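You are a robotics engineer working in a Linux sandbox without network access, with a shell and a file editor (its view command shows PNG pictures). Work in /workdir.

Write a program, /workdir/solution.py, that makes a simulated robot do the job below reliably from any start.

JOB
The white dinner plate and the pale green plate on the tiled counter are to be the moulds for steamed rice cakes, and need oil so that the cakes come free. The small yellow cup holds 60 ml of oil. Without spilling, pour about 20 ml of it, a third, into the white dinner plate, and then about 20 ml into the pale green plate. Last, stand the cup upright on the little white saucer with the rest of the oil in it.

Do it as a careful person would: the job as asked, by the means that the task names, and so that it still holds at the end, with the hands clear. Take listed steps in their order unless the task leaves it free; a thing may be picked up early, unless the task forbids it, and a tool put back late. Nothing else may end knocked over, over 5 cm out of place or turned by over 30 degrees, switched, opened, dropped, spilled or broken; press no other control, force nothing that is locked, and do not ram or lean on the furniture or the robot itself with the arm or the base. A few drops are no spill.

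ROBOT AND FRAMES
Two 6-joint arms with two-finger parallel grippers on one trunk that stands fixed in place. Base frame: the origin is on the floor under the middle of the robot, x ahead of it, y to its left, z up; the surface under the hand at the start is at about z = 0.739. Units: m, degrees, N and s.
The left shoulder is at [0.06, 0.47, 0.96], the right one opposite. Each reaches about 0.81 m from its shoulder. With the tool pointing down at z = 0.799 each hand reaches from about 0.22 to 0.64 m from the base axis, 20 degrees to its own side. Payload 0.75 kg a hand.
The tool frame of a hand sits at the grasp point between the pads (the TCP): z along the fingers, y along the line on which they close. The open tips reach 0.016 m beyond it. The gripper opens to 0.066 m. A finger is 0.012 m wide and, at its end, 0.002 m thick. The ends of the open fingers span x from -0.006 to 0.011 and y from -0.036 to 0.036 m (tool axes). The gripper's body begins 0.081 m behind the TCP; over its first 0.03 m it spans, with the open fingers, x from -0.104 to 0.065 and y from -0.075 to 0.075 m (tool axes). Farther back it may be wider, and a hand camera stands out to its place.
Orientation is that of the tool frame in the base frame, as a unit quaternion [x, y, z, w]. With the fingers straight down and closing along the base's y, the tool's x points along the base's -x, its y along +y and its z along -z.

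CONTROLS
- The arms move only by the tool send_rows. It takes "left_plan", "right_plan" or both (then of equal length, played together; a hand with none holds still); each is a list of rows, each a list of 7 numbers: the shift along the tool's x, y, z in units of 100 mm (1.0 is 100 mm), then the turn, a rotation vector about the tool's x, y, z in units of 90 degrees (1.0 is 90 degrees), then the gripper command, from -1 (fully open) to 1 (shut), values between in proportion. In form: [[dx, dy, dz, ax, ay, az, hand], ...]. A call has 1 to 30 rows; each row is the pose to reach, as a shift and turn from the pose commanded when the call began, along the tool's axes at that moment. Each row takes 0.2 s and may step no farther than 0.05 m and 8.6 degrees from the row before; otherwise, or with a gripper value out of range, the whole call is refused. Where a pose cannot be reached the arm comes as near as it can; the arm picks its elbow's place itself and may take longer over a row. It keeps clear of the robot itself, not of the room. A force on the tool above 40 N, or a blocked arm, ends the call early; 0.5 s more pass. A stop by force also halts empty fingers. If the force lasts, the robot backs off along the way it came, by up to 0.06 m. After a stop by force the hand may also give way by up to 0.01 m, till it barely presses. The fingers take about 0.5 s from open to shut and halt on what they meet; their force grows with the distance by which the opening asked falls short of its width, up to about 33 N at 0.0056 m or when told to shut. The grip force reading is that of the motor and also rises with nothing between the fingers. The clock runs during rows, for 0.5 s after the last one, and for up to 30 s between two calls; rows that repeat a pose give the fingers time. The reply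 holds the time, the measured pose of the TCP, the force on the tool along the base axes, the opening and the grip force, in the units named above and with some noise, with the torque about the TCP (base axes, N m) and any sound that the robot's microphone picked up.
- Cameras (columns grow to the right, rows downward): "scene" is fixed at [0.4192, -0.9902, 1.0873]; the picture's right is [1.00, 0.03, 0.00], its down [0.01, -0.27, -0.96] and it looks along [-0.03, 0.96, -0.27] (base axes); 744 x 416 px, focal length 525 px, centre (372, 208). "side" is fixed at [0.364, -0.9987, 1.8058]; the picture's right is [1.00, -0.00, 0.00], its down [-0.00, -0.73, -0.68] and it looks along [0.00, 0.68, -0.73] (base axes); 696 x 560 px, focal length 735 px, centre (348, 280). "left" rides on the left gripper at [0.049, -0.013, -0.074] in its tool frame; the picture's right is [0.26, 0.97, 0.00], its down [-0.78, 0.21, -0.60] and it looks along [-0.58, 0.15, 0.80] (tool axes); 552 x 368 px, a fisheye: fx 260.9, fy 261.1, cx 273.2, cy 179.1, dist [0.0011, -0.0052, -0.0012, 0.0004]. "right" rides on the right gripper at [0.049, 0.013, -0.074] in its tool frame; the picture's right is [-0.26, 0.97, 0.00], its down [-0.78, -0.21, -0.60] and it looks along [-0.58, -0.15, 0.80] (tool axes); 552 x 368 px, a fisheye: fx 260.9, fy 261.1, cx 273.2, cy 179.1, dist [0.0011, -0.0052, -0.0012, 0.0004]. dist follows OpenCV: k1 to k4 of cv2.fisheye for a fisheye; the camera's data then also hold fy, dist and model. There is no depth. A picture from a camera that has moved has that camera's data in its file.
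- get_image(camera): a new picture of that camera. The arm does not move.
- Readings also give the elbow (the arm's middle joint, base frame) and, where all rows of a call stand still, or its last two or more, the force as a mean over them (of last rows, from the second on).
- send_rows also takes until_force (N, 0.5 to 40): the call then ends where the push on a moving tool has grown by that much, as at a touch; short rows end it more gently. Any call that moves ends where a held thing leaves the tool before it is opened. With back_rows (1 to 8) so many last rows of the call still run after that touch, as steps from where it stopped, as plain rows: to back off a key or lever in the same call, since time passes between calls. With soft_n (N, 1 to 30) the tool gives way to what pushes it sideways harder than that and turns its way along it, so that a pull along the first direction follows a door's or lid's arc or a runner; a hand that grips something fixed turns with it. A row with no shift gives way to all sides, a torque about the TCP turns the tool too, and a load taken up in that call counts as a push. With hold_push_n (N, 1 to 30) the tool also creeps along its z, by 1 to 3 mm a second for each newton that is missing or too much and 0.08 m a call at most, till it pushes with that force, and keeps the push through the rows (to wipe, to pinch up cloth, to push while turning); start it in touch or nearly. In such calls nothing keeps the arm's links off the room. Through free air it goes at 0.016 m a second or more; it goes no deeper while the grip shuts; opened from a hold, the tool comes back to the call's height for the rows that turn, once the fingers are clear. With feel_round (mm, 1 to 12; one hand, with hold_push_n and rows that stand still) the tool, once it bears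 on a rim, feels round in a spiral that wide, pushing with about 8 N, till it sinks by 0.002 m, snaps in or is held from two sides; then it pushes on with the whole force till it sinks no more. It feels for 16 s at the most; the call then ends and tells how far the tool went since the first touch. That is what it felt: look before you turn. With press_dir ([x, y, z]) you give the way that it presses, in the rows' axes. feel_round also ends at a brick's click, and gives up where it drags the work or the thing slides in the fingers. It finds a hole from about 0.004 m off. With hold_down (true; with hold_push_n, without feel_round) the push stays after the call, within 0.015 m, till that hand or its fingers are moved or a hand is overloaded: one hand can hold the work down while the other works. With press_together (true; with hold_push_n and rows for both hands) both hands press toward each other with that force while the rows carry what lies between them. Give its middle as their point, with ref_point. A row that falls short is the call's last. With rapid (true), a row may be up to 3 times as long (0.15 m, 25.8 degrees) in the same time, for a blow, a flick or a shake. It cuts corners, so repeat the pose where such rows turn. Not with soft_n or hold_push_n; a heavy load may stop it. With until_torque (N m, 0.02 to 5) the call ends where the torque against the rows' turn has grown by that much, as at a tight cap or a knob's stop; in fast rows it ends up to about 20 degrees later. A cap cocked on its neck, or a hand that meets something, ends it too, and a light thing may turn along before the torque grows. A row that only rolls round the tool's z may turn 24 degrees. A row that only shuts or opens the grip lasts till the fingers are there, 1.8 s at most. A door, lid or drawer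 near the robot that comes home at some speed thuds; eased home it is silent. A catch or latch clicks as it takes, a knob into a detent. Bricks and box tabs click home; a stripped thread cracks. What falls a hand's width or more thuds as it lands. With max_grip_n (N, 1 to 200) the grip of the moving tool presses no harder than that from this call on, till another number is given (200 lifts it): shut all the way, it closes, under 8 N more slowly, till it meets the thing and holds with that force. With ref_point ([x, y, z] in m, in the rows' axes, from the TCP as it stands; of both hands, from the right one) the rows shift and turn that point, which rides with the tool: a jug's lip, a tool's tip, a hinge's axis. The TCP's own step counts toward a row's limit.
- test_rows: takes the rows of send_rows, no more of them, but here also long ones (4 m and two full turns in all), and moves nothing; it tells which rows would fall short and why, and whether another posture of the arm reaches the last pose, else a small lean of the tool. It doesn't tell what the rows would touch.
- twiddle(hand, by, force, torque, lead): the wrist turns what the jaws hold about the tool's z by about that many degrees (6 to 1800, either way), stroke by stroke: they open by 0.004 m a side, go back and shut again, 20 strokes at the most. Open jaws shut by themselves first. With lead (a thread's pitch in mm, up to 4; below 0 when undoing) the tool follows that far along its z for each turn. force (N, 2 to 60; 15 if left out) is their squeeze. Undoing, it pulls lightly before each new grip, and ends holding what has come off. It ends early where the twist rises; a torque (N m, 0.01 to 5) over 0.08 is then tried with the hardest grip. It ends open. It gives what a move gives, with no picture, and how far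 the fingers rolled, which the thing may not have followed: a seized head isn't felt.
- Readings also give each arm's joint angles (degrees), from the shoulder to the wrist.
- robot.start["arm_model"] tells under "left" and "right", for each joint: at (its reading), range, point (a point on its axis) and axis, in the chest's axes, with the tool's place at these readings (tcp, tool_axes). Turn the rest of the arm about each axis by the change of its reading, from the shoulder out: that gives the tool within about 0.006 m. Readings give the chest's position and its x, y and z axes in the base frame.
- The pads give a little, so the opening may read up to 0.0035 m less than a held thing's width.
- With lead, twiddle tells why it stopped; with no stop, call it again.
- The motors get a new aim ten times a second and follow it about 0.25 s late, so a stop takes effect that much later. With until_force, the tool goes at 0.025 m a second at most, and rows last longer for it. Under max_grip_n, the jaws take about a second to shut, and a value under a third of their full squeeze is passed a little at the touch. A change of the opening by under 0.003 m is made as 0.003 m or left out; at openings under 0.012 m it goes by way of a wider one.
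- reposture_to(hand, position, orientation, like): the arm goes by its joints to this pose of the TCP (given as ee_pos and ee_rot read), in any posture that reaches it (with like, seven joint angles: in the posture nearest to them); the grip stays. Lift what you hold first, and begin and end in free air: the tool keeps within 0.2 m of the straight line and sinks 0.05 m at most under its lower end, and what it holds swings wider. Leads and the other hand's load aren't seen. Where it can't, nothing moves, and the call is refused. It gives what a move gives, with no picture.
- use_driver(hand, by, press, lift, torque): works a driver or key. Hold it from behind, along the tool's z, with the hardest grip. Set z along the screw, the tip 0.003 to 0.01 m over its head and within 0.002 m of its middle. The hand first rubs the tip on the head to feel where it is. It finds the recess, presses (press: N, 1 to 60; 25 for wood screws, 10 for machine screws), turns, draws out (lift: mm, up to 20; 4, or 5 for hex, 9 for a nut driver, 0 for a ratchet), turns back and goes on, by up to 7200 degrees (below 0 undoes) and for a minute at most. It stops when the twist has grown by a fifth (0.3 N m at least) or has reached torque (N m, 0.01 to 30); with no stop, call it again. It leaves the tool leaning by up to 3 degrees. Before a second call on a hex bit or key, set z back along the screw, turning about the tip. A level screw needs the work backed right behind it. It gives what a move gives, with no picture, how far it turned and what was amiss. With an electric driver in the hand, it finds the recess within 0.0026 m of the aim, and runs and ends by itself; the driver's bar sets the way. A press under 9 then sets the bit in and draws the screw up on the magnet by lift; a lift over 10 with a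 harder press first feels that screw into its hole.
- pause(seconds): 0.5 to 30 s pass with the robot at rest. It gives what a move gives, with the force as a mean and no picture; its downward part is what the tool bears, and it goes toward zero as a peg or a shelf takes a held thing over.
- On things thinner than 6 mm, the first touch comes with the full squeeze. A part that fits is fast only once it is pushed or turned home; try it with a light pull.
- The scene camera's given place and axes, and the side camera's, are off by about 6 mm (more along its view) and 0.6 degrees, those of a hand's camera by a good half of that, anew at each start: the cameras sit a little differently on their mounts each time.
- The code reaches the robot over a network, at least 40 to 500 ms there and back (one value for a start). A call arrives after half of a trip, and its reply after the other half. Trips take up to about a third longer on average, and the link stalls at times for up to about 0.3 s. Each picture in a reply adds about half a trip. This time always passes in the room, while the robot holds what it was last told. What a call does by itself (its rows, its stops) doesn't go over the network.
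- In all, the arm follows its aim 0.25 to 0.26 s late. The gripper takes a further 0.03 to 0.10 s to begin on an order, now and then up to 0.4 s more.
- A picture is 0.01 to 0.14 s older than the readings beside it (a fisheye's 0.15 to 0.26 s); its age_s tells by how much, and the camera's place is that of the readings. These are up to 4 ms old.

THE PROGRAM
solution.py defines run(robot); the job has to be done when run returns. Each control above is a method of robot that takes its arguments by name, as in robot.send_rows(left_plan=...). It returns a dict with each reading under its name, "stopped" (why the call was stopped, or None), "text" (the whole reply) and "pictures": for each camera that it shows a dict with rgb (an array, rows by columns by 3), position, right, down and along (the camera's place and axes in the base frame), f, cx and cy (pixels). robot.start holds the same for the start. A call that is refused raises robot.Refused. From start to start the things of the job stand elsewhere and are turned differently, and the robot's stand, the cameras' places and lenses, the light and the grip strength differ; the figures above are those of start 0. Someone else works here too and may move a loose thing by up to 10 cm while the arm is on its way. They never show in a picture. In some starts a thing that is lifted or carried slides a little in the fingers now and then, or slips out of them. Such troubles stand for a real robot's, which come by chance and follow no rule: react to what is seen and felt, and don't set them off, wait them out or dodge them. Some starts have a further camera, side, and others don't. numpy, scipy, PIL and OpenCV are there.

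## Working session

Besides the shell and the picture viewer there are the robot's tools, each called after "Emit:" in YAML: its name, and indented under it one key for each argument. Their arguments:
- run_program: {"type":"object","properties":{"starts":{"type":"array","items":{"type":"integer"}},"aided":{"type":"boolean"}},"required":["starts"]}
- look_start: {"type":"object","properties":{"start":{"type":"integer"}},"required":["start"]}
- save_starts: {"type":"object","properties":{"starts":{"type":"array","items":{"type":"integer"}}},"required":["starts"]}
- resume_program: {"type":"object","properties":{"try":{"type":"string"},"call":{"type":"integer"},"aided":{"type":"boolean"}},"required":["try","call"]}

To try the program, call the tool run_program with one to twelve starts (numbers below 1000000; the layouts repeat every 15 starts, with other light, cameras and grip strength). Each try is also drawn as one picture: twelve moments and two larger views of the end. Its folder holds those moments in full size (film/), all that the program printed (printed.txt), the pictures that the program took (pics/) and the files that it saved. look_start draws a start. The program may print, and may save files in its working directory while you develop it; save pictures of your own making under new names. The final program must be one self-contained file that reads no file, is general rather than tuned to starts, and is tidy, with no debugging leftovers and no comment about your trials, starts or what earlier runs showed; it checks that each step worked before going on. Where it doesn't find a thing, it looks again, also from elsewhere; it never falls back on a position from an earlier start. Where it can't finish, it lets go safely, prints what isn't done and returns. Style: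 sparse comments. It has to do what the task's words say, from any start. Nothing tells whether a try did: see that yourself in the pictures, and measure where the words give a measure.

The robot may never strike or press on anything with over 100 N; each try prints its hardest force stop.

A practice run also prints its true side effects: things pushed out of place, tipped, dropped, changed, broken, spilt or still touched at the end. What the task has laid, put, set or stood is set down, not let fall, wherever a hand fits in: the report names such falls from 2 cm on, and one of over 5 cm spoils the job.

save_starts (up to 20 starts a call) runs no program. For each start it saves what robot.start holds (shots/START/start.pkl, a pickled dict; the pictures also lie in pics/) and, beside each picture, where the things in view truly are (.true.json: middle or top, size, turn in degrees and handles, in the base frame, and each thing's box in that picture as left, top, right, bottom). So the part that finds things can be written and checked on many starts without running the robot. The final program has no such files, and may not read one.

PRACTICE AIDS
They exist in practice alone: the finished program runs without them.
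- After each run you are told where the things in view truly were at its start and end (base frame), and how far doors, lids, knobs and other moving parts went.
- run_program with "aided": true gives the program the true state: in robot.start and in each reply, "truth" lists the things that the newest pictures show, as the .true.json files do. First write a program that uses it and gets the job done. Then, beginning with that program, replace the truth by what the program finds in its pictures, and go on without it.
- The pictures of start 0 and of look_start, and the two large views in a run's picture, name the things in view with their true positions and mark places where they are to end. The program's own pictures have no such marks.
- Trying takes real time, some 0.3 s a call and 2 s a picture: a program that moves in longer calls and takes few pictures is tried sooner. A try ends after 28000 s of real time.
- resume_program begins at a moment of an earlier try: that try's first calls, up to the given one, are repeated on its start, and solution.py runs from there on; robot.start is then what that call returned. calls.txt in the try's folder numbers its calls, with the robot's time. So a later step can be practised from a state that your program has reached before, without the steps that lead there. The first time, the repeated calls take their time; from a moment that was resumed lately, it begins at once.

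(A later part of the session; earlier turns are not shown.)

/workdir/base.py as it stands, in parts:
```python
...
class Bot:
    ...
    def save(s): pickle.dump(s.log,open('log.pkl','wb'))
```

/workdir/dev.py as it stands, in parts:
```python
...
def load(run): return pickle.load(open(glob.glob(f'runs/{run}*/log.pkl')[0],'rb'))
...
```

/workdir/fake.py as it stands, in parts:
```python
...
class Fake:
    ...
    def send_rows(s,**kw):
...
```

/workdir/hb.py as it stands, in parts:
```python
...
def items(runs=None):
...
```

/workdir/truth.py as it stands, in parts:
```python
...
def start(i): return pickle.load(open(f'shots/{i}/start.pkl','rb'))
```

Emit:
run_program:
  starts: [123,124,125,126,127,128,129,130,131,132,133,134]

```text
start 123: the program ran to its end; ended at 278 s after 162 calls; force stops 0; side effects: none; picture: runs/035_start123/film.png
truly, at the start (base frame, m): small cup middle [0.398, 0.016, 0.767], turned -11.0 degrees; dinner plate middle [0.448, -0.342, 0.749], turned 66.0 degrees; cake plate middle [0.451, 0.213, 0.75], turned 9.0 degrees; dipping saucer middle [0.621, -0.14, 0.75], turned -78.0 degrees; steel dipper middle [0.752, -0.188, 1.262], turned 0.0 degrees; hand towel middle [0.762, -0.281, 1.187], its own corners [[0.739, -0.235, 1.139], [0.756, -0.346, 1.051], [0.766, -0.278, 1.367], [0.781, -0.236, 1.13]], 19% lying open
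truly, at the end (base frame, m): small cup middle [0.632, -0.141, 0.776], turned -22.0 degrees; dinner plate middle [0.448, -0.342, 0.749], turned 66.0 degrees; cake plate middle [0.451, 0.213, 0.75], turned 9.0 degrees; dipping saucer middle [0.623, -0.14, 0.75], turned -78.0 degrees; rice bowl middle [0.562, 0.425, 0.765], turned -60.0 degrees; bag of garlic middle [0.689, 0.272, 1.16], turned -90.0 degrees; infrared hob dial middle [0.41, 0.649, 0.769], turned to 0.0 degrees (shut 0.0, open 180.0); glass pot lid middle [0.695, 0.478, 0.843], turned -90.0 degrees; dish rag middle [0.692, -0.372, 0.763], its own corners [[0.717, -0.283, 0.742], [0.711, -0.419, 0.742], [0.731, -0.432, 0.844], [0.581, -0.3, 0.743]], 43% lying open; small steel pot middle [0.695, 0.478, 0.78], turned -55.0 degrees; plastic colander middle [0.666, 0.17, 0.774], turned -90.0 degrees; hand towel middle [0.762, -0.281, 1.187], its own corners [[0.739, -0.235, 1.139], [0.756, -0.346, 1.051], [0.766, -0.278, 1.367], [0.781, -0.236, 1.13]], 19% lying open; kitchen tap spout middle [0.686, -0.66, 0.976], turned to 0.0 degrees (shut -45.0, open 25.0); steel dipper middle [0.752, -0.188, 1.262], turned 0.0 degrees
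truly, parts that move: kitchen tap spout turns from -45 (shut) to 25 (open) degrees: 0 at the start, 0 to 0 on the way, 0 at the end; infrared hob dial turns from 0 (shut) to 180 (open) degrees: 0 at the start, 0 to 0 on the way, 0 at the end; kitchen tap lever turns from 0 (shut) to 50 (open) degrees: 0 at the start, 0 to 0 on the way, 0 at the end

start 124: the program ran to its end; ended at 333 s after 175 calls; force stops 0; side effects: none; picture: runs/035_start124/film.png
truly, at the start (base frame, m): small cup middle [0.368, 0.082, 0.767], turned 162.0 degrees; dinner plate middle [0.408, -0.206, 0.749], turned -171.0 degrees; cake plate middle [0.418, 0.266, 0.75], turned 27.0 degrees; dipping saucer middle [0.515, 0.011, 0.75], turned 16.0 degrees; bag of garlic middle [0.689, 0.372, 1.16], turned -90.0 degrees; plastic colander middle [0.666, 0.27, 0.774], turned -90.0 degrees; hand towel middle [0.766, 0.185, 1.158], its own corners [[0.751, 0.25, 1.059], [0.764, 0.118, 1.107], [0.775, 0.128, 1.069], [0.785, 0.246, 1.107]], 17% lying open
truly, at the end (base frame, m): small cup middle [0.527, 0.013, 0.775], turned 14.0 degrees; dinner plate middle [0.408, -0.206, 0.749], turned -171.0 degrees; cake plate middle [0.418, 0.266, 0.75], turned 27.0 degrees; dipping saucer middle [0.517, 0.011, 0.75], turned 14.0 degrees; bag of garlic middle [0.689, 0.372, 1.16], turned -90.0 degrees; rice bowl middle [0.562, 0.525, 0.765], turned -60.0 degrees; kitchen tap spout middle [0.686, -0.56, 0.976], turned to 0.0 degrees (shut -45.0, open 25.0); plastic colander middle [0.666, 0.27, 0.774], turned -90.0 degrees; round serving tray middle [0.77, -0.477, 0.99], turned -90.0 degrees; kitchen tap lever middle [0.679, -0.527, 0.788], turned to 0.0 degrees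 (shut 0.0, open 50.0); dish rag middle [0.692, -0.271, 0.763], its own corners [[0.717, -0.183, 0.742], [0.711, -0.319, 0.742], [0.732, -0.331, 0.844], [0.581, -0.2, 0.743]], 43% lying open; glass pot lid middle [0.695, 0.578, 0.843], turned -90.0 degrees; hand towel middle [0.766, 0.185, 1.158], its own corners [[0.751, 0.25, 1.059], [0.764, 0.118, 1.107], [0.775, 0.128, 1.069], [0.785, 0.246, 1.107]], 17% lying open
truly, parts that move: kitchen tap spout turns from -45 (shut) to 25 (open) degrees: 0 at the start, 0 to 0 on the way, 0 at the end; kitchen tap lever turns from 0 (shut) to 50 (open) degrees: 0 at the start, 0 to 0 on the way, 0 at the end

start 125: the program ran to its end; ended at 331 s after 182 calls; force stops 0; side effects: none; picture: runs/035_start125/film.png
truly, at the start (base frame, m): small cup middle [0.365, 0.067, 0.767], turned 130.0 degrees; dinner plate middle [0.399, -0.181, 0.749], turned -173.0 degrees; cake plate middle [0.403, 0.278, 0.75], turned -52.0 degrees; dipping saucer middle [0.522, 0.066, 0.75], turned -73.0 degrees; bag of garlic middle [0.689, 0.422, 1.16], turned -90.0 degrees; plastic colander middle [0.666, 0.32, 0.774], turned -90.0 degrees; hand towel middle [0.766, 0.235, 1.158], its own corners [[0.751, 0.299, 1.059], [0.764, 0.167, 1.107], [0.775, 0.178, 1.069], [0.785, 0.295, 1.107]], 17% lying open; dish rag middle [0.692, -0.222, 0.763], its own corners [[0.717, -0.133, 0.742], [0.711, -0.269, 0.742], [0.732, -0.282, 0.844], [0.581, -0.15, 0.743]], 43% lying open
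truly, at the end (base frame, m): small cup middle [0.531, 0.07, 0.777], turned 44.0 degrees; dinner plate middle [0.399, -0.181, 0.749], turned -173.0 degrees; cake plate middle [0.403, 0.278, 0.75], turned -52.0 degrees; dipping saucer middle [0.523, 0.066, 0.75], turned -73.0 degrees; bag of garlic middle [0.689, 0.422, 1.16], turned -90.0 degrees; kitchen tap spout middle [0.686, -0.51, 0.976], turned to 0.0 degrees (shut -45.0, open 25.0); plastic colander middle [0.666, 0.32, 0.774], turned -90.0 degrees; rice bowl middle [0.562, 0.575, 0.765], turned -60.0 degrees; kitchen tap lever middle [0.679, -0.477, 0.788], turned to 0.0 degrees (shut 0.0, open 50.0); round serving tray middle [0.77, -0.427, 0.99], turned -90.0 degrees; hand towel middle [0.766, 0.235, 1.158], its own corners [[0.751, 0.299, 1.059], [0.764, 0.167, 1.107], [0.775, 0.178, 1.069], [0.785, 0.295, 1.107]], 17% lying open; dish rag middle [0.692, -0.222, 0.763], its own corners [[0.717, -0.133, 0.742], [0.711, -0.269, 0.742], [0.732, -0.282, 0.844], [0.581, -0.15, 0.743]], 43% lying open
truly, parts that move: kitchen tap spout turns from -45 (shut) to 25 (open) degrees: 0 at the start, 0 to 0 on the way, 0 at the end; kitchen tap lever turns from 0 (shut) to 50 (open) degrees: 0 at the start, 0 to 0 on the way, 0 at the end; infrared hob dial turns from 0 (shut) to 180 (open) degrees: 0 at the start, 0 to 0 on the way, 0 at the end

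start 126: the program ran to its end; ended at 339 s after 191 calls; force stops 0; side effects: none; picture: runs/035_start126/film.png
truly, at the start (base frame, m): small cup middle [0.534, 0.099, 0.767], turned 161.0 degrees; dinner plate middle [0.488, -0.203, 0.749], turned 131.0 degrees; cake plate middle [0.41, 0.287, 0.75], turned 84.0 degrees; dipping saucer middle [0.666, 0.119, 0.75], turned 168.0 degrees; bag of garlic middle [0.739, 0.422, 1.16], turned -90.0 degrees
truly, at the end (base frame, m): small cup middle [0.678, 0.12, 0.776], turned 15.0 degrees; dinner plate middle [0.488, -0.203, 0.749], turned 131.0 degrees; cake plate middle [0.41, 0.287, 0.75], turned 84.0 degrees; dipping saucer middle [0.669, 0.119, 0.75], turned 167.0 degrees; bag of garlic middle [0.739, 0.422, 1.16], turned -90.0 degrees; kitchen tap spout middle [0.736, -0.51, 0.976], turned to 0.0 degrees (shut -45.0, open 25.0); rice bowl middle [0.612, 0.575, 0.765], turned -60.0 degrees; plastic colander middle [0.716, 0.32, 0.774], turned -90.0 degrees; kitchen tap lever middle [0.729, -0.477, 0.788], turned to 0.0 degrees (shut 0.0, open 50.0); round serving tray middle [0.82, -0.427, 0.99], turned -90.0 degrees
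truly, parts that move: kitchen tap spout turns from -45 (shut) to 25 (open) degrees: 0 at the start, 0 to 0 on the way, 0 at the end; kitchen tap lever turns from 0 (shut) to 50 (open) degrees: 0 at the start, 0 to 0 on the way, 0 at the end

start 127: the program ran to its end; ended at 455 s after 295 calls; force stops 0; side effects: dipping saucer was pushed out of place; picture: runs/035_start127/film.png
truly, at the start (base frame, m): small cup middle [0.418, -0.025, 0.767], turned 64.0 degrees; dinner plate middle [0.436, -0.226, 0.749], turned 153.0 degrees; cake plate middle [0.435, 0.277, 0.75], turned -160.0 degrees; dipping saucer middle [0.538, 0.0, 0.75], turned -36.0 degrees; plastic colander middle [0.666, 0.27, 0.774], turned -90.0 degrees; bag of garlic middle [0.689, 0.372, 1.16], turned -90.0 degrees; hand towel middle [0.766, 0.185, 1.158], its own corners [[0.751, 0.249, 1.059], [0.764, 0.117, 1.107], [0.775, 0.128, 1.069], [0.785, 0.245, 1.107]], 17% lying open
truly, at the end (base frame, m): small cup middle [0.405, -0.048, 0.767], turned 23.0 degrees; dinner plate middle [0.436, -0.226, 0.749], turned 153.0 degrees; cake plate middle [0.435, 0.277, 0.75], turned -160.0 degrees; dipping saucer middle [0.584, -0.058, 0.75], turned -32.0 degrees; kitchen tap spout middle [0.686, -0.56, 0.976], turned to 0.0 degrees (shut -45.0, open 25.0); plastic colander middle [0.666, 0.27, 0.774], turned -90.0 degrees; round serving tray middle [0.77, -0.477, 0.99], turned -90.0 degrees; kitchen tap lever middle [0.679, -0.527, 0.788], turned to 0.0 degrees (shut 0.0, open 50.0); dish rag middle [0.692, -0.272, 0.763], its own corners [[0.717, -0.183, 0.742], [0.711, -0.319, 0.742], [0.731, -0.332, 0.844], [0.581, -0.2, 0.743]], 43% lying open; bag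 of garlic middle [0.689, 0.372, 1.16], turned -90.0 degrees
truly, parts that move: kitchen tap spout turns from -45 (shut) to 25 (open) degrees: 0 at the start, 0 to 0 on the way, 0 at the end; kitchen tap lever turns from 0 (shut) to 50 (open) degrees: 0 at the start, 0 to 0 on the way, 0 at the end; infrared hob dial turns from 0 (shut) to 180 (open) degrees: 0 at the start, 0 to 0 on the way, 0 at the end
Not done: the cup on the saucer. Reason: the left arm was stopped (left hand out of reach, approached as far as the arm can).
The hands could not be taken clear: the left arm was stopped (left hand out of reach, approached as far as the arm can).

start 128: the program ran to its end; ended at 240 s after 144 calls; force stops 0; side effects: none; picture: runs/035_start128/film.png
truly, at the start (base frame, m): small cup middle [0.409, -0.042, 0.767], turned 118.0 degrees; dinner plate middle [0.423, -0.271, 0.749], turned 59.0 degrees; cake plate middle [0.367, 0.127, 0.75], turned 82.0 degrees; dipping saucer middle [0.58, -0.016, 0.75], turned -153.0 degrees; plastic colander middle [0.666, 0.27, 0.774], turned -90.0 degrees; bag of garlic middle [0.689, 0.372, 1.16], turned -90.0 degrees; hand towel middle [0.766, 0.185, 1.158], its own corners [[0.751, 0.249, 1.059], [0.764, 0.117, 1.107], [0.775, 0.128, 1.069], [0.785, 0.245, 1.107]], 17% lying open; steel dipper middle [0.752, -0.088, 1.262], turned 0.0 degrees; hand towel middle [0.762, -0.181, 1.187], its own corners [[0.739, -0.135, 1.139], [0.756, -0.246, 1.051], [0.766, -0.178, 1.367], [0.782, -0.136, 1.13]], 19% lying open
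truly, at the end (base frame, m): small cup middle [0.592, -0.015, 0.776], turned -10.0 degrees; dinner plate middle [0.423, -0.271, 0.749], turned 59.0 degrees; cake plate middle [0.367, 0.127, 0.75], turned 82.0 degrees; dipping saucer middle [0.583, -0.014, 0.75], turned -152.0 degrees; bag of garlic middle [0.689, 0.372, 1.16], turned -90.0 degrees; rice bowl middle [0.562, 0.525, 0.765], turned -60.0 degrees; kitchen tap spout middle [0.686, -0.56, 0.976], turned to 0.0 degrees (shut -45.0, open 25.0); plastic colander middle [0.666, 0.27, 0.774], turned -90.0 degrees; kitchen tap lever middle [0.679, -0.527, 0.788], turned to 0.0 degrees (shut 0.0, open 50.0); round serving tray middle [0.77, -0.477, 0.99], turned -90.0 degrees; dish rag middle [0.692, -0.272, 0.763], its own corners [[0.717, -0.183, 0.742], [0.711, -0.319, 0.742], [0.731, -0.332, 0.844], [0.581, -0.2, 0.743]], 43% lying open; glass pot lid middle [0.695, 0.578, 0.843], turned -90.0 degrees; hand towel middle [0.766, 0.185, 1.158], its own corners [[0.751, 0.249, 1.059], [0.764, 0.117, 1.107], [0.775, 0.128, 1.069], [0.785, 0.245, 1.107]], 17% lying open
truly, parts that move: kitchen tap spout turns from -45 (shut) to 25 (open) degrees: 0 at the start, 0 to 0 on the way, 0 at the end; kitchen tap lever turns from 0 (shut) to 50 (open) degrees: 0 at the start, 0 to 0 on the way, 0 at the end

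start 129: the program ran to its end; ended at 289 s after 155 calls; force stops 0; side effects: none; picture: runs/035_start129/film.png
truly, at the start (base frame, m): small cup middle [0.399, 0.074, 0.767], turned 34.0 degrees; dinner plate middle [0.44, -0.159, 0.749], turned 37.0 degrees; cake plate middle [0.368, 0.36, 0.75], turned -82.0 degrees; dipping saucer middle [0.588, 0.137, 0.75], turned 83.0 degrees; bag of garlic middle [0.689, 0.422, 1.16], turned -90.0 degrees; plastic colander middle [0.666, 0.32, 0.774], turned -90.0 degrees; hand towel middle [0.766, 0.235, 1.158], its own corners [[0.751, 0.3, 1.059], [0.764, 0.168, 1.107], [0.775, 0.178, 1.069], [0.785, 0.296, 1.107]], 17% lying open; rice bowl middle [0.562, 0.575, 0.765], turned -60.0 degrees; seasoning tub middle [0.62, 0.545, 1.331], turned -90.0 degrees; glass pot lid middle [0.695, 0.628, 0.843], turned -90.0 degrees; steel dipper middle [0.752, -0.038, 1.262], turned 0.0 degrees
truly, at the end (base frame, m): small cup middle [0.598, 0.139, 0.776], turned 23.0 degrees; dinner plate middle [0.44, -0.159, 0.749], turned 37.0 degrees; cake plate middle [0.368, 0.36, 0.75], turned -82.0 degrees; dipping saucer middle [0.589, 0.137, 0.75], turned 83.0 degrees; bag of garlic middle [0.689, 0.422, 1.16], turned -90.0 degrees; kitchen tap spout middle [0.686, -0.51, 0.976], turned to 0.0 degrees (shut -45.0, open 25.0); plastic colander middle [0.666, 0.32, 0.774], turned -90.0 degrees; rice bowl middle [0.562, 0.575, 0.765], turned -60.0 degrees; kitchen tap lever middle [0.679, -0.477, 0.788], turned to 0.0 degrees (shut 0.0, open 50.0); round serving tray middle [0.77, -0.427, 0.99], turned -90.0 degrees; seasoning tub middle [0.62, 0.545, 1.331], turned -90.0 degrees; hand towel middle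 [0.766, 0.235, 1.158], its own corners [[0.751, 0.3, 1.059], [0.764, 0.168, 1.107], [0.775, 0.178, 1.069], [0.785, 0.296, 1.107]], 17% lying open; dish rag middle [0.692, -0.221, 0.763], its own corners [[0.717, -0.133, 0.742], [0.711, -0.269, 0.742], [0.732, -0.281, 0.844], [0.581, -0.15, 0.743]], 43% lying open
truly, parts that move: kitchen tap spout turns from -45 (shut) to 25 (open) degrees: 0 at the start, 0 to 0 on the way, 0 at the end; kitchen tap lever turns from 0 (shut) to 50 (open) degrees: 0 at the start, 0 to 0 on the way, 0 at the end; infrared hob dial turns from 0 (shut) to 180 (open) degrees: 0 at the start, 0 to 0 on the way, 0 at the end

start 130: the program ran to its end; ended at 385 s after 195 calls; force stops 0; side effects: none; picture: runs/035_start130/film.png
truly, at the start (base frame, m): small cup middle [0.418, 0.035, 0.767], turned -17.0 degrees; dinner plate middle [0.407, -0.204, 0.749], turned -26.0 degrees; cake plate middle [0.418, 0.261, 0.75], turned 167.0 degrees; dipping saucer middle [0.587, 0.091, 0.75], turned 84.0 degrees; steel dipper middle [0.752, -0.038, 1.262], turned 0.0 degrees
truly, at the end (base frame, m): small cup middle [0.601, 0.093, 0.776], turned 22.0 degrees; dinner plate middle [0.407, -0.204, 0.749], turned -26.0 degrees; cake plate middle [0.418, 0.261, 0.75], turned 167.0 degrees; dipping saucer middle [0.593, 0.091, 0.75], turned 83.0 degrees; bag of garlic middle [0.689, 0.422, 1.16], turned -90.0 degrees; kitchen tap spout middle [0.686, -0.51, 0.976], turned to 0.0 degrees (shut -45.0, open 25.0); plastic colander middle [0.666, 0.32, 0.774], turned -90.0 degrees; rice bowl middle [0.562, 0.575, 0.765], turned -60.0 degrees; kitchen tap lever middle [0.679, -0.477, 0.788], turned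 to 0.0 degrees (shut 0.0, open 50.0); round serving tray middle [0.77, -0.427, 0.99], turned -90.0 degrees; hand towel middle [0.766, 0.235, 1.158], its own corners [[0.751, 0.299, 1.059], [0.764, 0.167, 1.107], [0.775, 0.178, 1.069], [0.785, 0.295, 1.107]], 17% lying open; dish rag middle [0.692, -0.222, 0.763], its own corners [[0.717, -0.133, 0.742], [0.711, -0.269, 0.742], [0.732, -0.282, 0.844], [0.581, -0.15, 0.743]], 43% lying open
truly, parts that move: kitchen tap spout turns from -45 (shut) to 25 (open) degrees: 0 at the start, 0 to 0 on the way, 0 at the end; kitchen tap lever turns from 0 (shut) to 50 (open) degrees: 0 at the start, 0 to 0 on the way, 0 at the end

start 131: the program ran to its end; ended at 280 s after 153 calls; force stops 0; side effects: none; picture: runs/035_start131/film.png
truly, at the start (base frame, m): small cup middle [0.446, -0.022, 0.767], turned -98.0 degrees; dinner plate middle [0.421, -0.263, 0.749], turned 77.0 degrees; cake plate middle [0.393, 0.226, 0.75], turned 143.0 degrees; dipping saucer middle [0.612, -0.154, 0.75], turned 91.0 degrees; plastic colander middle [0.666, 0.22, 0.774], turned -90.0 degrees; bag of garlic middle [0.689, 0.322, 1.16], turned -90.0 degrees; dish rag middle [0.692, -0.322, 0.763], its own corners [[0.717, -0.233, 0.742], [0.711, -0.369, 0.742], [0.731, -0.382, 0.844], [0.581, -0.25, 0.743]], 43% lying open; steel dipper middle [0.752, -0.138, 1.262], turned 0.0 degrees; hand towel middle [0.762, -0.231, 1.187], its own corners [[0.739, -0.185, 1.139], [0.756, -0.296, 1.051], [0.766, -0.228, 1.367], [0.781, -0.186, 1.13]], 19% lying open; hand towel middle [0.766, 0.135, 1.158], its own corners [[0.751, 0.199, 1.059], [0.764, 0.067, 1.107], [0.775, 0.078, 1.069], [0.785, 0.195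, 1.107]], 17% lying open; rice bowl middle [0.562, 0.475, 0.765], turned -60.0 degrees
truly, at the end (base frame, m): small cup middle [0.625, -0.153, 0.777], turned -21.0 degrees; dinner plate middle [0.421, -0.263, 0.749], turned 77.0 degrees; cake plate middle [0.393, 0.226, 0.75], turned 143.0 degrees; dipping saucer middle [0.616, -0.153, 0.75], turned 92.0 degrees; bag of garlic middle [0.689, 0.322, 1.16], turned -90.0 degrees; rice bowl middle [0.562, 0.475, 0.765], turned -60.0 degrees; seasoning tub middle [0.62, 0.445, 1.331], turned -90.0 degrees; kitchen tap spout middle [0.686, -0.61, 0.976], turned to 0.0 degrees (shut -45.0, open 25.0); plastic colander middle [0.666, 0.22, 0.774], turned -90.0 degrees; dish rag middle [0.692, -0.322, 0.763], its own corners [[0.717, -0.233, 0.742], [0.711, -0.369, 0.742], [0.731, -0.382, 0.844], [0.581, -0.25, 0.743]], 43% lying open; glass pot lid middle [0.695, 0.528, 0.843], turned -90.0 degrees; infrared hob dial middle [0.41, 0.699, 0.769], turned to 0.0 degrees (shut 0.0, open 180.0); round serving tray middle [0.77, -0.527, 0.99], turned -90.0 degrees; hand towel middle [0.762, -0.231, 1.187], its own corners [[0.739, -0.185, 1.139], [0.756, -0.296, 1.051], [0.766, -0.228, 1.367], [0.781, -0.186, 1.13]], 19% lying open; kitchen tap lever middle [0.679, -0.577, 0.788], turned to 0.0 degrees (shut 0.0, open 50.0); small steel pot middle [0.695, 0.528, 0.78], turned -55.0 degrees
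truly, parts that move: kitchen tap spout turns from -45 (shut) to 25 (open) degrees: 0 at the start, 0 to 0 on the way, 0 at the end; kitchen tap lever turns from 0 (shut) to 50 (open) degrees: 0 at the start, 0 to 0 on the way, 0 at the end; infrared hob dial turns from 0 (shut) to 180 (open) degrees: 0 at the start, 0 to 0 on the way, 0 at the end

start 132: the program ran to its end; ended at 334 s after 176 calls; force stops 0; side effects: none; picture: runs/035_start132/film.png
truly, at the start (base frame, m): small cup middle [0.4, 0.028, 0.767], turned -143.0 degrees; dinner plate middle [0.416, -0.242, 0.749], turned 159.0 degrees; cake plate middle [0.381, 0.209, 0.75], turned -4.0 degrees; dipping saucer middle [0.573, -0.042, 0.75], turned -2.0 degrees; steel dipper middle [0.752, -0.088, 1.262], turned 0.0 degrees
truly, at the end (base frame, m): small cup middle [0.582, -0.043, 0.775], turned -10.0 degrees; dinner plate middle [0.416, -0.242, 0.749], turned 159.0 degrees; cake plate middle [0.381, 0.209, 0.75], turned -4.0 degrees; dipping saucer middle [0.574, -0.041, 0.75], turned -4.0 degrees; bag of garlic middle [0.689, 0.372, 1.16], turned -90.0 degrees; rice bowl middle [0.562, 0.525, 0.765], turned -60.0 degrees; kitchen tap spout middle [0.686, -0.56, 0.976], turned to 0.0 degrees (shut -45.0, open 25.0); plastic colander middle [0.666, 0.27, 0.774], turned -90.0 degrees; kitchen tap lever middle [0.679, -0.527, 0.788], turned to 0.0 degrees (shut 0.0, open 50.0); round serving tray middle [0.77, -0.477, 0.99], turned -90.0 degrees; dish rag middle [0.692, -0.272, 0.763], its own corners [[0.717, -0.183, 0.742], [0.711, -0.319, 0.742], [0.731, -0.332, 0.844], [0.581, -0.2, 0.743]], 43% lying open; glass pot lid middle [0.695, 0.578, 0.843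], turned -90.0 degrees; hand towel middle [0.766, 0.185, 1.158], its own corners [[0.751, 0.249, 1.059], [0.764, 0.117, 1.107], [0.775, 0.128, 1.069], [0.785, 0.245, 1.107]], 17% lying open
truly, parts that move: kitchen tap spout turns from -45 (shut) to 25 (open) degrees: 0 at the start, 0 to 0 on the way, 0 at the end; kitchen tap lever turns from 0 (shut) to 50 (open) degrees: 0 at the start, 0 to 0 on the way, 0 at the end

start 133: the program ran to its end; ended at 300 s after 174 calls; force stops 0; side effects: none; picture: runs/035_start133/film.png
truly, at the start (base frame, m): small cup middle [0.428, -0.005, 0.767], turned -24.0 degrees; dinner plate middle [0.46, -0.185, 0.749], turned 93.0 degrees; cake plate middle [0.395, 0.187, 0.75], turned 86.0 degrees; dipping saucer middle [0.581, 0.078, 0.75], turned -17.0 degrees; bag of garlic middle [0.689, 0.372, 1.16], turned -90.0 degrees
truly, at the end (base frame, m): small cup middle [0.593, 0.082, 0.775], turned 25.0 degrees; dinner plate middle [0.46, -0.185, 0.749], turned 93.0 degrees; cake plate middle [0.395, 0.187, 0.75], turned 86.0 degrees; dipping saucer middle [0.585, 0.078, 0.75], turned -20.0 degrees; bag of garlic middle [0.689, 0.372, 1.16], turned -90.0 degrees; rice bowl middle [0.562, 0.525, 0.765], turned -60.0 degrees; kitchen tap spout middle [0.686, -0.56, 0.976], turned to 0.0 degrees (shut -45.0, open 25.0); plastic colander middle [0.666, 0.27, 0.774], turned -90.0 degrees; round serving tray middle [0.77, -0.477, 0.99], turned -90.0 degrees; kitchen tap lever middle [0.679, -0.527, 0.788], turned to 0.0 degrees (shut 0.0, open 50.0); dish rag middle [0.692, -0.271, 0.763], its own corners [[0.717, -0.183, 0.742], [0.711, -0.319, 0.742], [0.732, -0.331, 0.844],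 [0.581, -0.2, 0.743]], 43% lying open; glass pot lid middle [0.695, 0.578, 0.843], turned -90.0 degrees
truly, parts that move: kitchen tap spout turns from -45 (shut) to 25 (open) degrees: 0 at the start, 0 to 0 on the way, 0 at the end; kitchen tap lever turns from 0 (shut) to 50 (open) degrees: 0 at the start, 0 to 0 on the way, 0 at the end

start 134: the program ran to its end; ended at 322 s after 175 calls; force stops 0; side effects: none; picture: runs/035_start134/film.png
truly, at the start (base frame, m): small cup middle [0.438, 0.083, 0.767], turned 70.0 degrees; dinner plate middle [0.445, -0.232, 0.749], turned 31.0 degrees; cake plate middle [0.422, 0.25, 0.75], turned 92.0 degrees; dipping saucer middle [0.54, 0.054, 0.75], turned 8.0 degrees; dish rag middle [0.692, -0.271, 0.763], its own corners [[0.717, -0.183, 0.742], [0.711, -0.319, 0.742], [0.732, -0.331, 0.844], [0.581, -0.2, 0.743]], 43% lying open; steel dipper middle [0.752, -0.088, 1.262], turned 0.0 degrees; hand towel middle [0.762, -0.181, 1.187], its own corners [[0.739, -0.135, 1.139], [0.756, -0.246, 1.051], [0.766, -0.178, 1.367], [0.782, -0.136, 1.13]], 19% lying open
truly, at the end (base frame, m): small cup middle [0.552, 0.054, 0.775], turned 12.0 degrees; dinner plate middle [0.445, -0.232, 0.749], turned 31.0 degrees; cake plate middle [0.422, 0.25, 0.75], turned 92.0 degrees; dipping saucer middle [0.543, 0.052, 0.75], turned 11.0 degrees; bag of garlic middle [0.689, 0.372, 1.16], turned -90.0 degrees; rice bowl middle [0.562, 0.525, 0.765], turned -60.0 degrees; kitchen tap spout middle [0.686, -0.56, 0.976], turned to 0.0 degrees (shut -45.0, open 25.0); plastic colander middle [0.666, 0.27, 0.774], turned -90.0 degrees; seasoning tub middle [0.62, 0.495, 1.331], turned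 -90.0 degrees; round serving tray middle [0.77, -0.477, 0.99], turned -90.0 degrees; kitchen tap lever middle [0.679, -0.527, 0.788], turned to 0.0 degrees (shut 0.0, open 50.0); dish rag middle [0.692, -0.271, 0.763], its own corners [[0.717, -0.183, 0.742], [0.711, -0.319, 0.742], [0.732, -0.331, 0.844], [0.581, -0.2, 0.743]], 43% lying open; hand towel middle [0.766, 0.185, 1.158], its own corners [[0.751, 0.25, 1.059], [0.764, 0.118, 1.107], [0.775, 0.128, 1.069], [0.785, 0.246, 1.107]], 17% lying open
truly, parts that move: kitchen tap spout turns from -45 (shut) to 25 (open) degrees: 0 at the start, 0 to 0 on the way, 0 at the end; kitchen tap lever turns from 0 (shut) to 50 (open) degrees: 0 at the start, 0 to 0 on the way, 0 at the end
```

View /workdir/runs/035_start127/film.png

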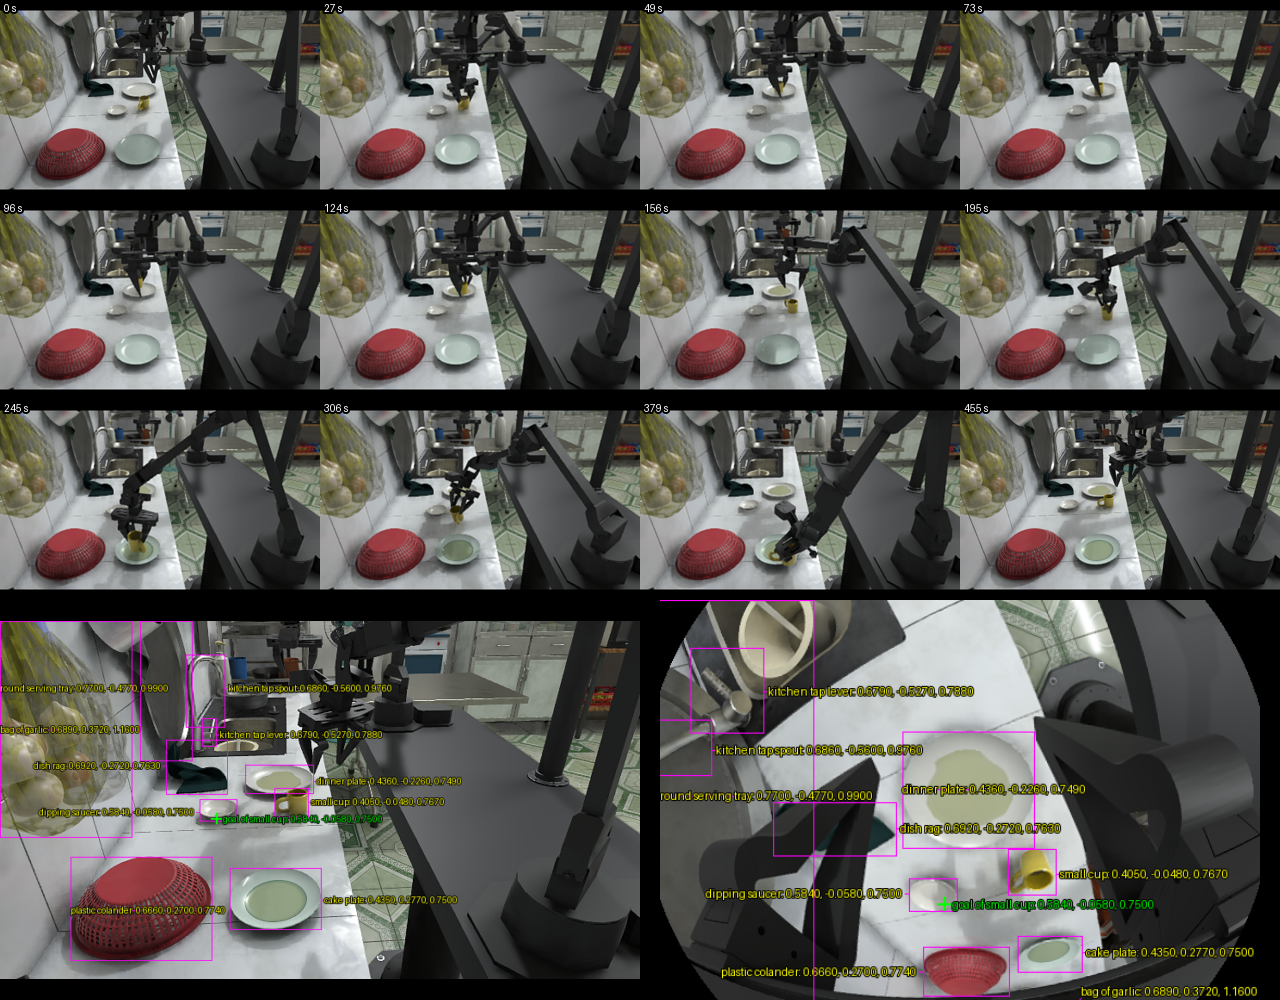

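```bash
cd /workdir && ls runs/035_start127 && sed -n '100,296p' runs/035_start127/calls.txt | awk '{printf "%s:%s%s ", $1,$2,substr($4,1,1)} END{print ""}'; ls runs/035_start127/pics | grep png | tr '\n' ' '; python3 gauge_run.py 035
```

```text
calls.txt
film
film.png
pics
printed.txt
solution.py
100:161.3p 101:161.4g 102:163.4s 103:165.2s 104:168.1s 105:169.3s 106:171.1s 107:171.2g 108:171.5g 109:171.9g 110:174.5s 111:177.2s 112:177.3g 113:178.9s 114:180.5s 115:182.5s 116:184.7s 117:187.2s 118:190.0s 119:191.0s 120:192.2s 121:192.3g 122:194.7s 123:195.8s 124:197.2s 125:199.2s 126:200.4s 127:201.7s 128:201.8g 129:203.3s 130:203.4g 131:205.6s 132:207.2p 133:207.2g 134:209.2s 135:211.6s 136:212.8s 137:214.6s 138:214.7g 139:215.0g 140:215.4g 141:217.5s 142:219.3s 143:221.1s 144:223.1s 145:224.9s 146:226.7s 147:228.7s 148:230.6s 149:230.6g 150:232.1s 151:237.6s 152:241.2p 153:244.6s 154:253.1p 155:253.2g 156:253.6g 157:254.0g 158:257.0s 159:258.8s 160:260.6s 161:262.3s 162:264.1s 163:264.2g 164:266.5s 165:268.3s 166:269.9s 167:271.7s 168:273.5s 169:275.5s 170:276.4s 171:277.6s 172:278.8s 173:280.8s 174:287.1s 175:287.1g 176:288.9s 177:288.9g 178:291.1s 179:292.7p 180:292.7g 181:294.7s 182:296.5s 183:298.9s 184:300.1s 185:301.9s 186:301.9g 187:303.6s 188:305.8s 189:307.7s 190:309.8s 191:311.8s 192:313.8s 193:313.9g 194:315.5s 195:317.1s 196:318.5s 197:319.9s 198:321.3s 199:322.9s 200:324.6s 201:325.9s 202:327.0s 203:327.1g 204:330.1s 205:331.3s 206:332.7s 207:334.9s 208:336.1s 209:337.3s 210:337.4g 211:339.2s 212:339.2g 213:341.4s 214:343.0p 215:343.0g 216:345.0s 217:346.9s 218:349.7s 219:350.9s 220:352.7s 221:352.8g 222:354.5s 223:354.6g 224:356.5s 225:358.3s 226:360.1s 227:361.9s 228:363.7s 229:365.4s 230:367.2s 231:369.1s 232:370.9s 233:372.7s 234:374.5s 235:376.3s 236:376.4g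 237:376.6g 238:379.2s 239:381.0s 240:382.8s 241:384.6s 242:386.4s 243:390.4s 244:392.2s 245:394.0s 246:396.0s 247:397.7s 248:399.5s 249:401.3s 250:401.4g 251:403.6s 252:404.9s 253:406.5s 254:408.3s 255:410.5s 256:411.5s 257:412.7s 258:414.1s 259:416.3s 260:418.5s 261:419.7s 262:420.8s 263:422.0s 264:423.0s 265:424.2s 266:425.1s 267:426.2s 268:427.1s 269:428.3s 270:429.1s 271:430.3s 272:431.2s 273:432.4s 274:433.1s 275:434.3s 276:435.5s 277:436.3s 278:437.5s 279:438.6s 280:439.4s 281:440.6s 282:441.8s 283:442.6s 284:443.8s 285:444.9s 286:445.8s 287:446.9s 288:448.1s 289:449.0s 290:450.1s 291:451.3s 292:452.1s 293:453.3s 294:454.5s 295:455.3s 
000_left.png 000_right.png 000_scene.png 000_side.png 004_right.png 005_left.png 008_right.png 010_right.png 014_right.png 020_right.png 021_right.png 022_right.png 039_right.png 053_right.png 061_right.png 063_right.png 067_right.png 075_right.png 076_right.png 077_right.png 083_right.png 092_right.png 093_right.png 094_left.png 105_right.png 120_left.png 122_left.png 125_left.png 132_left.png 133_left.png 134_left.png 138_left.png 148_left.png 156_left.png 158_left.png 162_left.png 167_left.png 168_left.png 169_left.png 180_left.png 187_left.png 188_left.png 189_right.png 196_left.png 209_left.png 212_left.png 215_left.png 221_left.png 229_left.png 240_left.png 247_left.png 249_left.png 253_left.png 259_left.png 261_left.png 275_right.png 276_right.png 291_left.png start123 r59 r58 r59 r59 r59 r39 r39 r39 l39 l39 l39 l39 l39 l21 l21 l22
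start124 l59 l59 l59 l60 r59 r59 r59 r59 r58 r39 r39 r39 l40 l40 l39 l40 l40 l20 l21 l22
start125 r59 r59 r59 r59 r58 r39 r39 r39 l39 l39 l39 l39 l40 l21 l21 l21 l20 l20 l21 l20 l20 l20 l20
start126 l60 l59 l60 r59 r58 r59 r59 r58 r40 r39 r41 l41 l41 l41 l41 l41 l22 l22 l23
start127 r59 r59 r59 r59 r57 r59 r59 r60 r59 r59 r57 r39 r39 r39 l41 l41 l41 l41 l41 l37 l40 l40 l41 l41 l41 l20 l20 l22
start128 r59 r58 r59 r59 r58 r39 r39 r40 l40 l40 l40 l40 l40 l15 l15 l15 l22
start129 r59 r57 r60 r58 r58 r39 r39 r41 l40 l40 l40 l40 l39 l20 l20 l20 l21 - -
start130 r59 r59 r59 r59 r60 r39 r39 r39 r39 r39 r39 - l39 l38 l38 l39 l39 l22 l22 l23 l19 l19 l21
start131 r59 r58 r59 r59 r59 r39 r39 r40 l40 l39 l39 l39 l40 l20 l20 l21
start132 r59 r59 r59 r59 r59 r39 r39 r40 l40 l40 l40 l40 l39 l20 l20 l21
start133 r59 r59 r59 r59 r59 r41 r41 r40 l38 l40 l39 l39 l39 l40 l25 l24 l26 l19 l19 l21
start134 l59 l59 l58 r59 r59 r58 r58 r58 r59 r37 r38 r38 - l38 l38 l38 l38 l39 l19 l19 l20 l20 - -
```

```bash
cd /workdir && python3 - <<'E'
from PIL import Image, ImageDraw
import json,numpy as np
ns=['209_left','215_left','221_left','229_left','240_left','247_left','253_left','259_left','261_left','275_right','276_right','291_left']
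M=Image.new('RGB',(414*4,276*3))
for i,n in enumerate(ns):
    im=Image.open(f'runs/035_start127/pics/{n}.png').convert('RGB').resize((414,276)); d=json.load(open(f'runs/035_start127/pics/{n}.json'))
    ImageDraw.Draw(im).text((3,3),n,fill=(255,0,255)); M.paste(im,(i%4*414,i//4*276))
    s=1 if 'left' in n else -1
    A=np.array([d['right'],d['down'],d['along']]).T; u,_,vt=np.linalg.svd(np.array([[.26*s,.97,0],[-.78,.21*s,-.6],[-.58,.15*s,.8]]).T); R=A@(u@vt).T
    print(n,np.round(d['position']-R@[.049,-.013*s,-.074],3),'z',np.round(R[:,2],2),'x',np.round(R[:,0],2))
M.save('v/m.png')
E
```

```text
209_left [0.386 0.049 0.881] z [ 0.22  0.5  -0.84] x [-0.28 -0.79 -0.54]
215_left [0.417 0.114 0.789] z [ 0.26  0.48 -0.84] x [-0.33 -0.77 -0.55]
221_left [0.418 0.119 0.808] z [ 0.25  0.49 -0.84] x [-0.32 -0.77 -0.55]
229_left [0.547 0.001 0.813] z [ 0.47 -0.36 -0.81] x [-0.67  0.45 -0.59]
240_left [ 0.55  -0.     0.795] z [ 0.47 -0.37 -0.8 ] x [-0.66  0.45 -0.6 ]
247_left [0.477 0.058 0.883] z [ 0.44 -0.35 -0.82] x [-0.69  0.46 -0.57]
253_left [0.539 0.005 0.785] z [ 0.4  -0.38 -0.83] x [-0.65  0.52 -0.55]
259_left [0.544 0.003 0.804] z [ 0.4  -0.38 -0.83] x [-0.65  0.52 -0.56]
261_left [0.543 0.003 0.803] z [ 0.42 -0.34 -0.84] x [-0.69  0.48 -0.54]
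275_right [ 0.38  -0.367  1.026] z [ 0.   -0.2  -0.98] x [-0.2  -0.96  0.2 ]
276_right [ 0.38  -0.367  1.026] z [ 0.   -0.2  -0.98] x [-0.2  -0.96  0.2 ]
291_left [ 0.386 -0.053  0.802] z [ 0.5  -0.25 -0.83] x [-0.75  0.36 -0.55]
```

View /workdir/v/m.png

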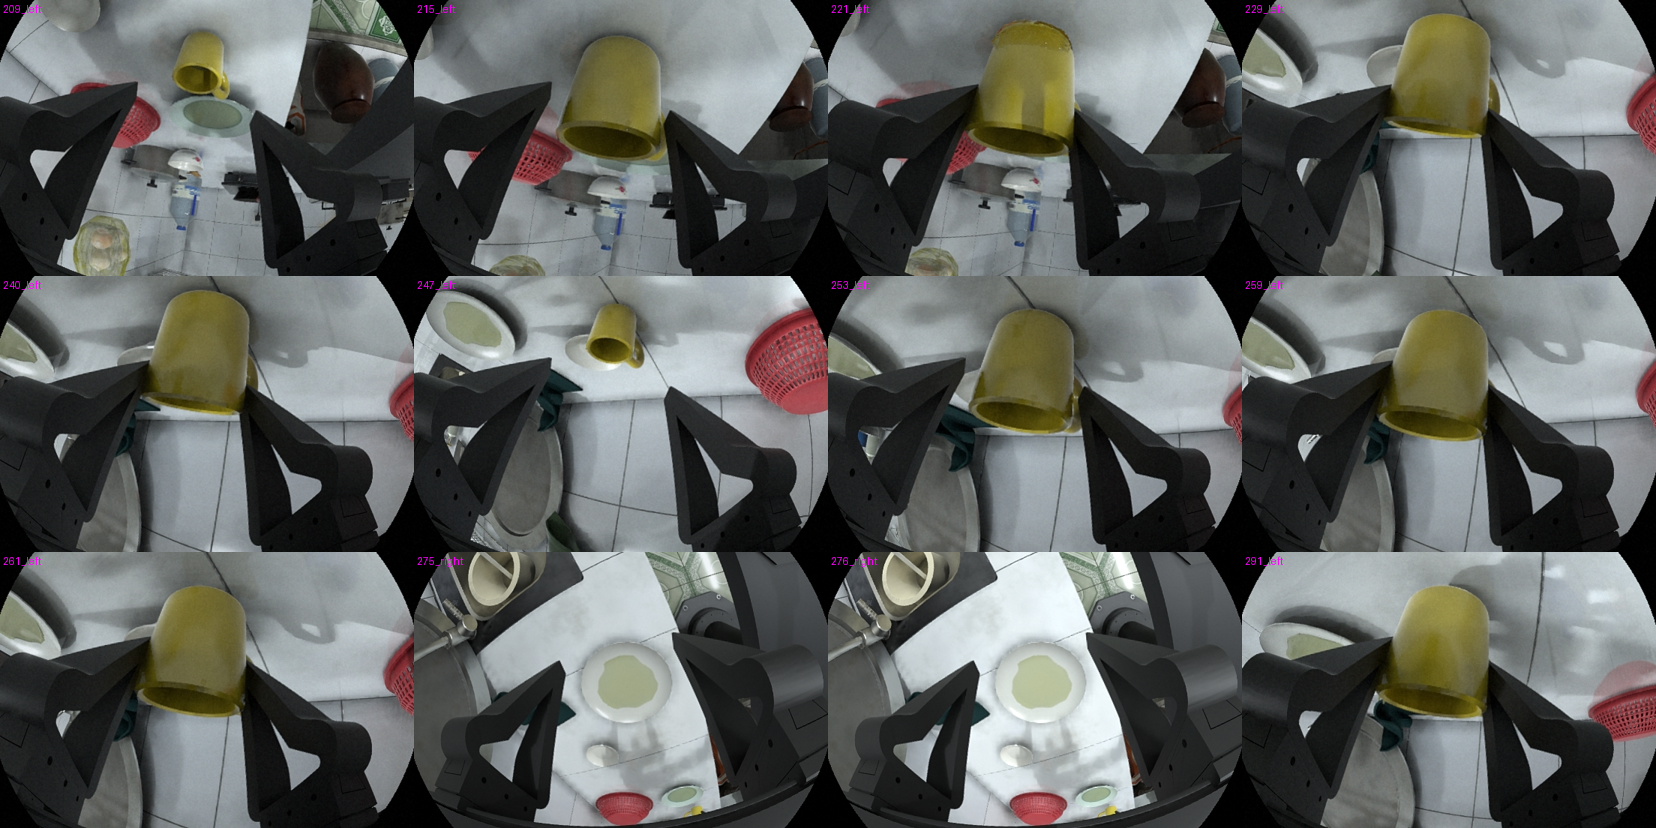

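```bash
cd /workdir && cat t77.py | head -30; python3 t77.py 035_start127 215,221,229,240,253,259,261,291
```

```text
"""hold and level in the saved pictures of a try: t77.py RUN_startN pic,pic"""
from gauge_run import *
d='runs/'+sys.argv[1]; np.set_printoptions(precision=1,suppress=True)
gain = {s: View(pic(f'{d}/pics/000_{s}.png')).gain for s in ('left', 'right')}
for n in sys.argv[2].split(','):
    f=glob.glob(f'{d}/pics/{int(n):03d}_*.png')[0]; side=f[:-4].split('_')[-1]
    v = View(pic(f), gain[side]); s = 1 if side == 'left' else -1
    u, _, vt = np.linalg.svd(np.array([[.26 * s, .97, 0], [-.78, .21 * s, -.6], [-.58, .15 * s, .8]]).T)
    axes = v.axes @ (u @ vt).T; position = v.position - axes @ [.049, -.013 * s, -.074]
    h = hold_at(np.arctan2(-(UP @ axes)[0], -(UP @ axes)[2]))
    cup = track_cup(v, [(position + axes @ m, axes @ a) for m, a in (slipped(h, k * DEG, z) for k in range(-24,25,8) for z in (0,.012,.024))], .012)
    m,a=(cup['middle']-position)@axes,cup['axis']@axes
    print(n,side,'tcp',position*1e3,'facing',round(bearing(axes[:,0])/DEG),'tool lean',round(lean_of(h)/DEG),'hold',m*1e3,'lean',round(lean_of((m,a))/DEG),'depth',round((m-PINCH)@a*1e3),'world tilt',cup['axis'][:2]/DEG,'rim',cup['middle']*1e3,is_cup(cup))
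215 left tcp [417.  114.  788.6] facing -113 tool lean 33 hold [-12.1  -3.3  -1.4] lean 32 depth 18 world tilt [-2.6  0. ] rim [423.5 121.2 796.5] True
221 left tcp [418.2 118.8 808.5] facing -113 tool lean 33 hold [-5.7 -6.9 -7.1] lean 35 depth 19 world tilt [-2.2  2.9] rim [424.5 117.  817.8] True
229 left tcp [547.4   1.3 812.6] facing 146 tool lean 36 hold [-7.4 -5.   7. ] lean 46 depth 10 world tilt [10.2 -3. ] rim [552.7  -8.7 811.5] True
240 left tcp [549.8  -0.5 794.8] facing 146 tool lean 37 hold [-9.9 -4.   6.5] lean 52 depth 13 world tilt [15.5 -4.1] rim [557.1 -10.6 795.7] True
253 left tcp [539.3   5.1 785.4] facing 142 tool lean 34 hold [-12.2  -4.2  -0. ] lean 35 depth 17 world tilt [2.5 1.4] rim [544.6  -4.4 792.4] True
259 left tcp [543.9   3.  804.3] facing 141 tool lean 34 hold [-11.9  -5.2  -6.9] lean 34 depth 23 world tilt [2.3 1.7] rim [545.4  -4.4 816.8] True
261 left tcp [542.6   2.5 803. ] facing 145 tool lean 32 hold [-11.8  -5.2  -7. ] lean 35 depth 23 world tilt [2.9 0.6] rim [544.7  -5.  815.4] True
291 left tcp [386.1 -52.8 801.7] facing 155 tool lean 34 hold [-11.8  -5.2  -7.6] lean 35 depth 23 world tilt [ 1.6 -0. ] rim [389.  -59.8 814.6] True
```

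```bash
cd /workdir && cat > solution.py <<'E'
def show(tag,r):
    print(tag,{k:v for k,v in r.items() if not k.startswith(('right','chest','truth','text','pictures','arm_model','left_ft_t','left_elbow','left_gras'))})
def run(robot):
    show('start',robot.start)
    print(robot.start['text'][:900])
    for k in range(2): show('zero',robot.send_rows(left_plan=[[0,0,0,0,0,0,-1]]*3))
    print(robot.test_rows(left_plan=[[0,0,0,0,0,0,-1]])['text'][:500])
    for k in range(3): show('up',robot.send_rows(left_plan=[[0,0,-.1,0,0,0,-1]]*3))
E
```

```text
(no output)
```

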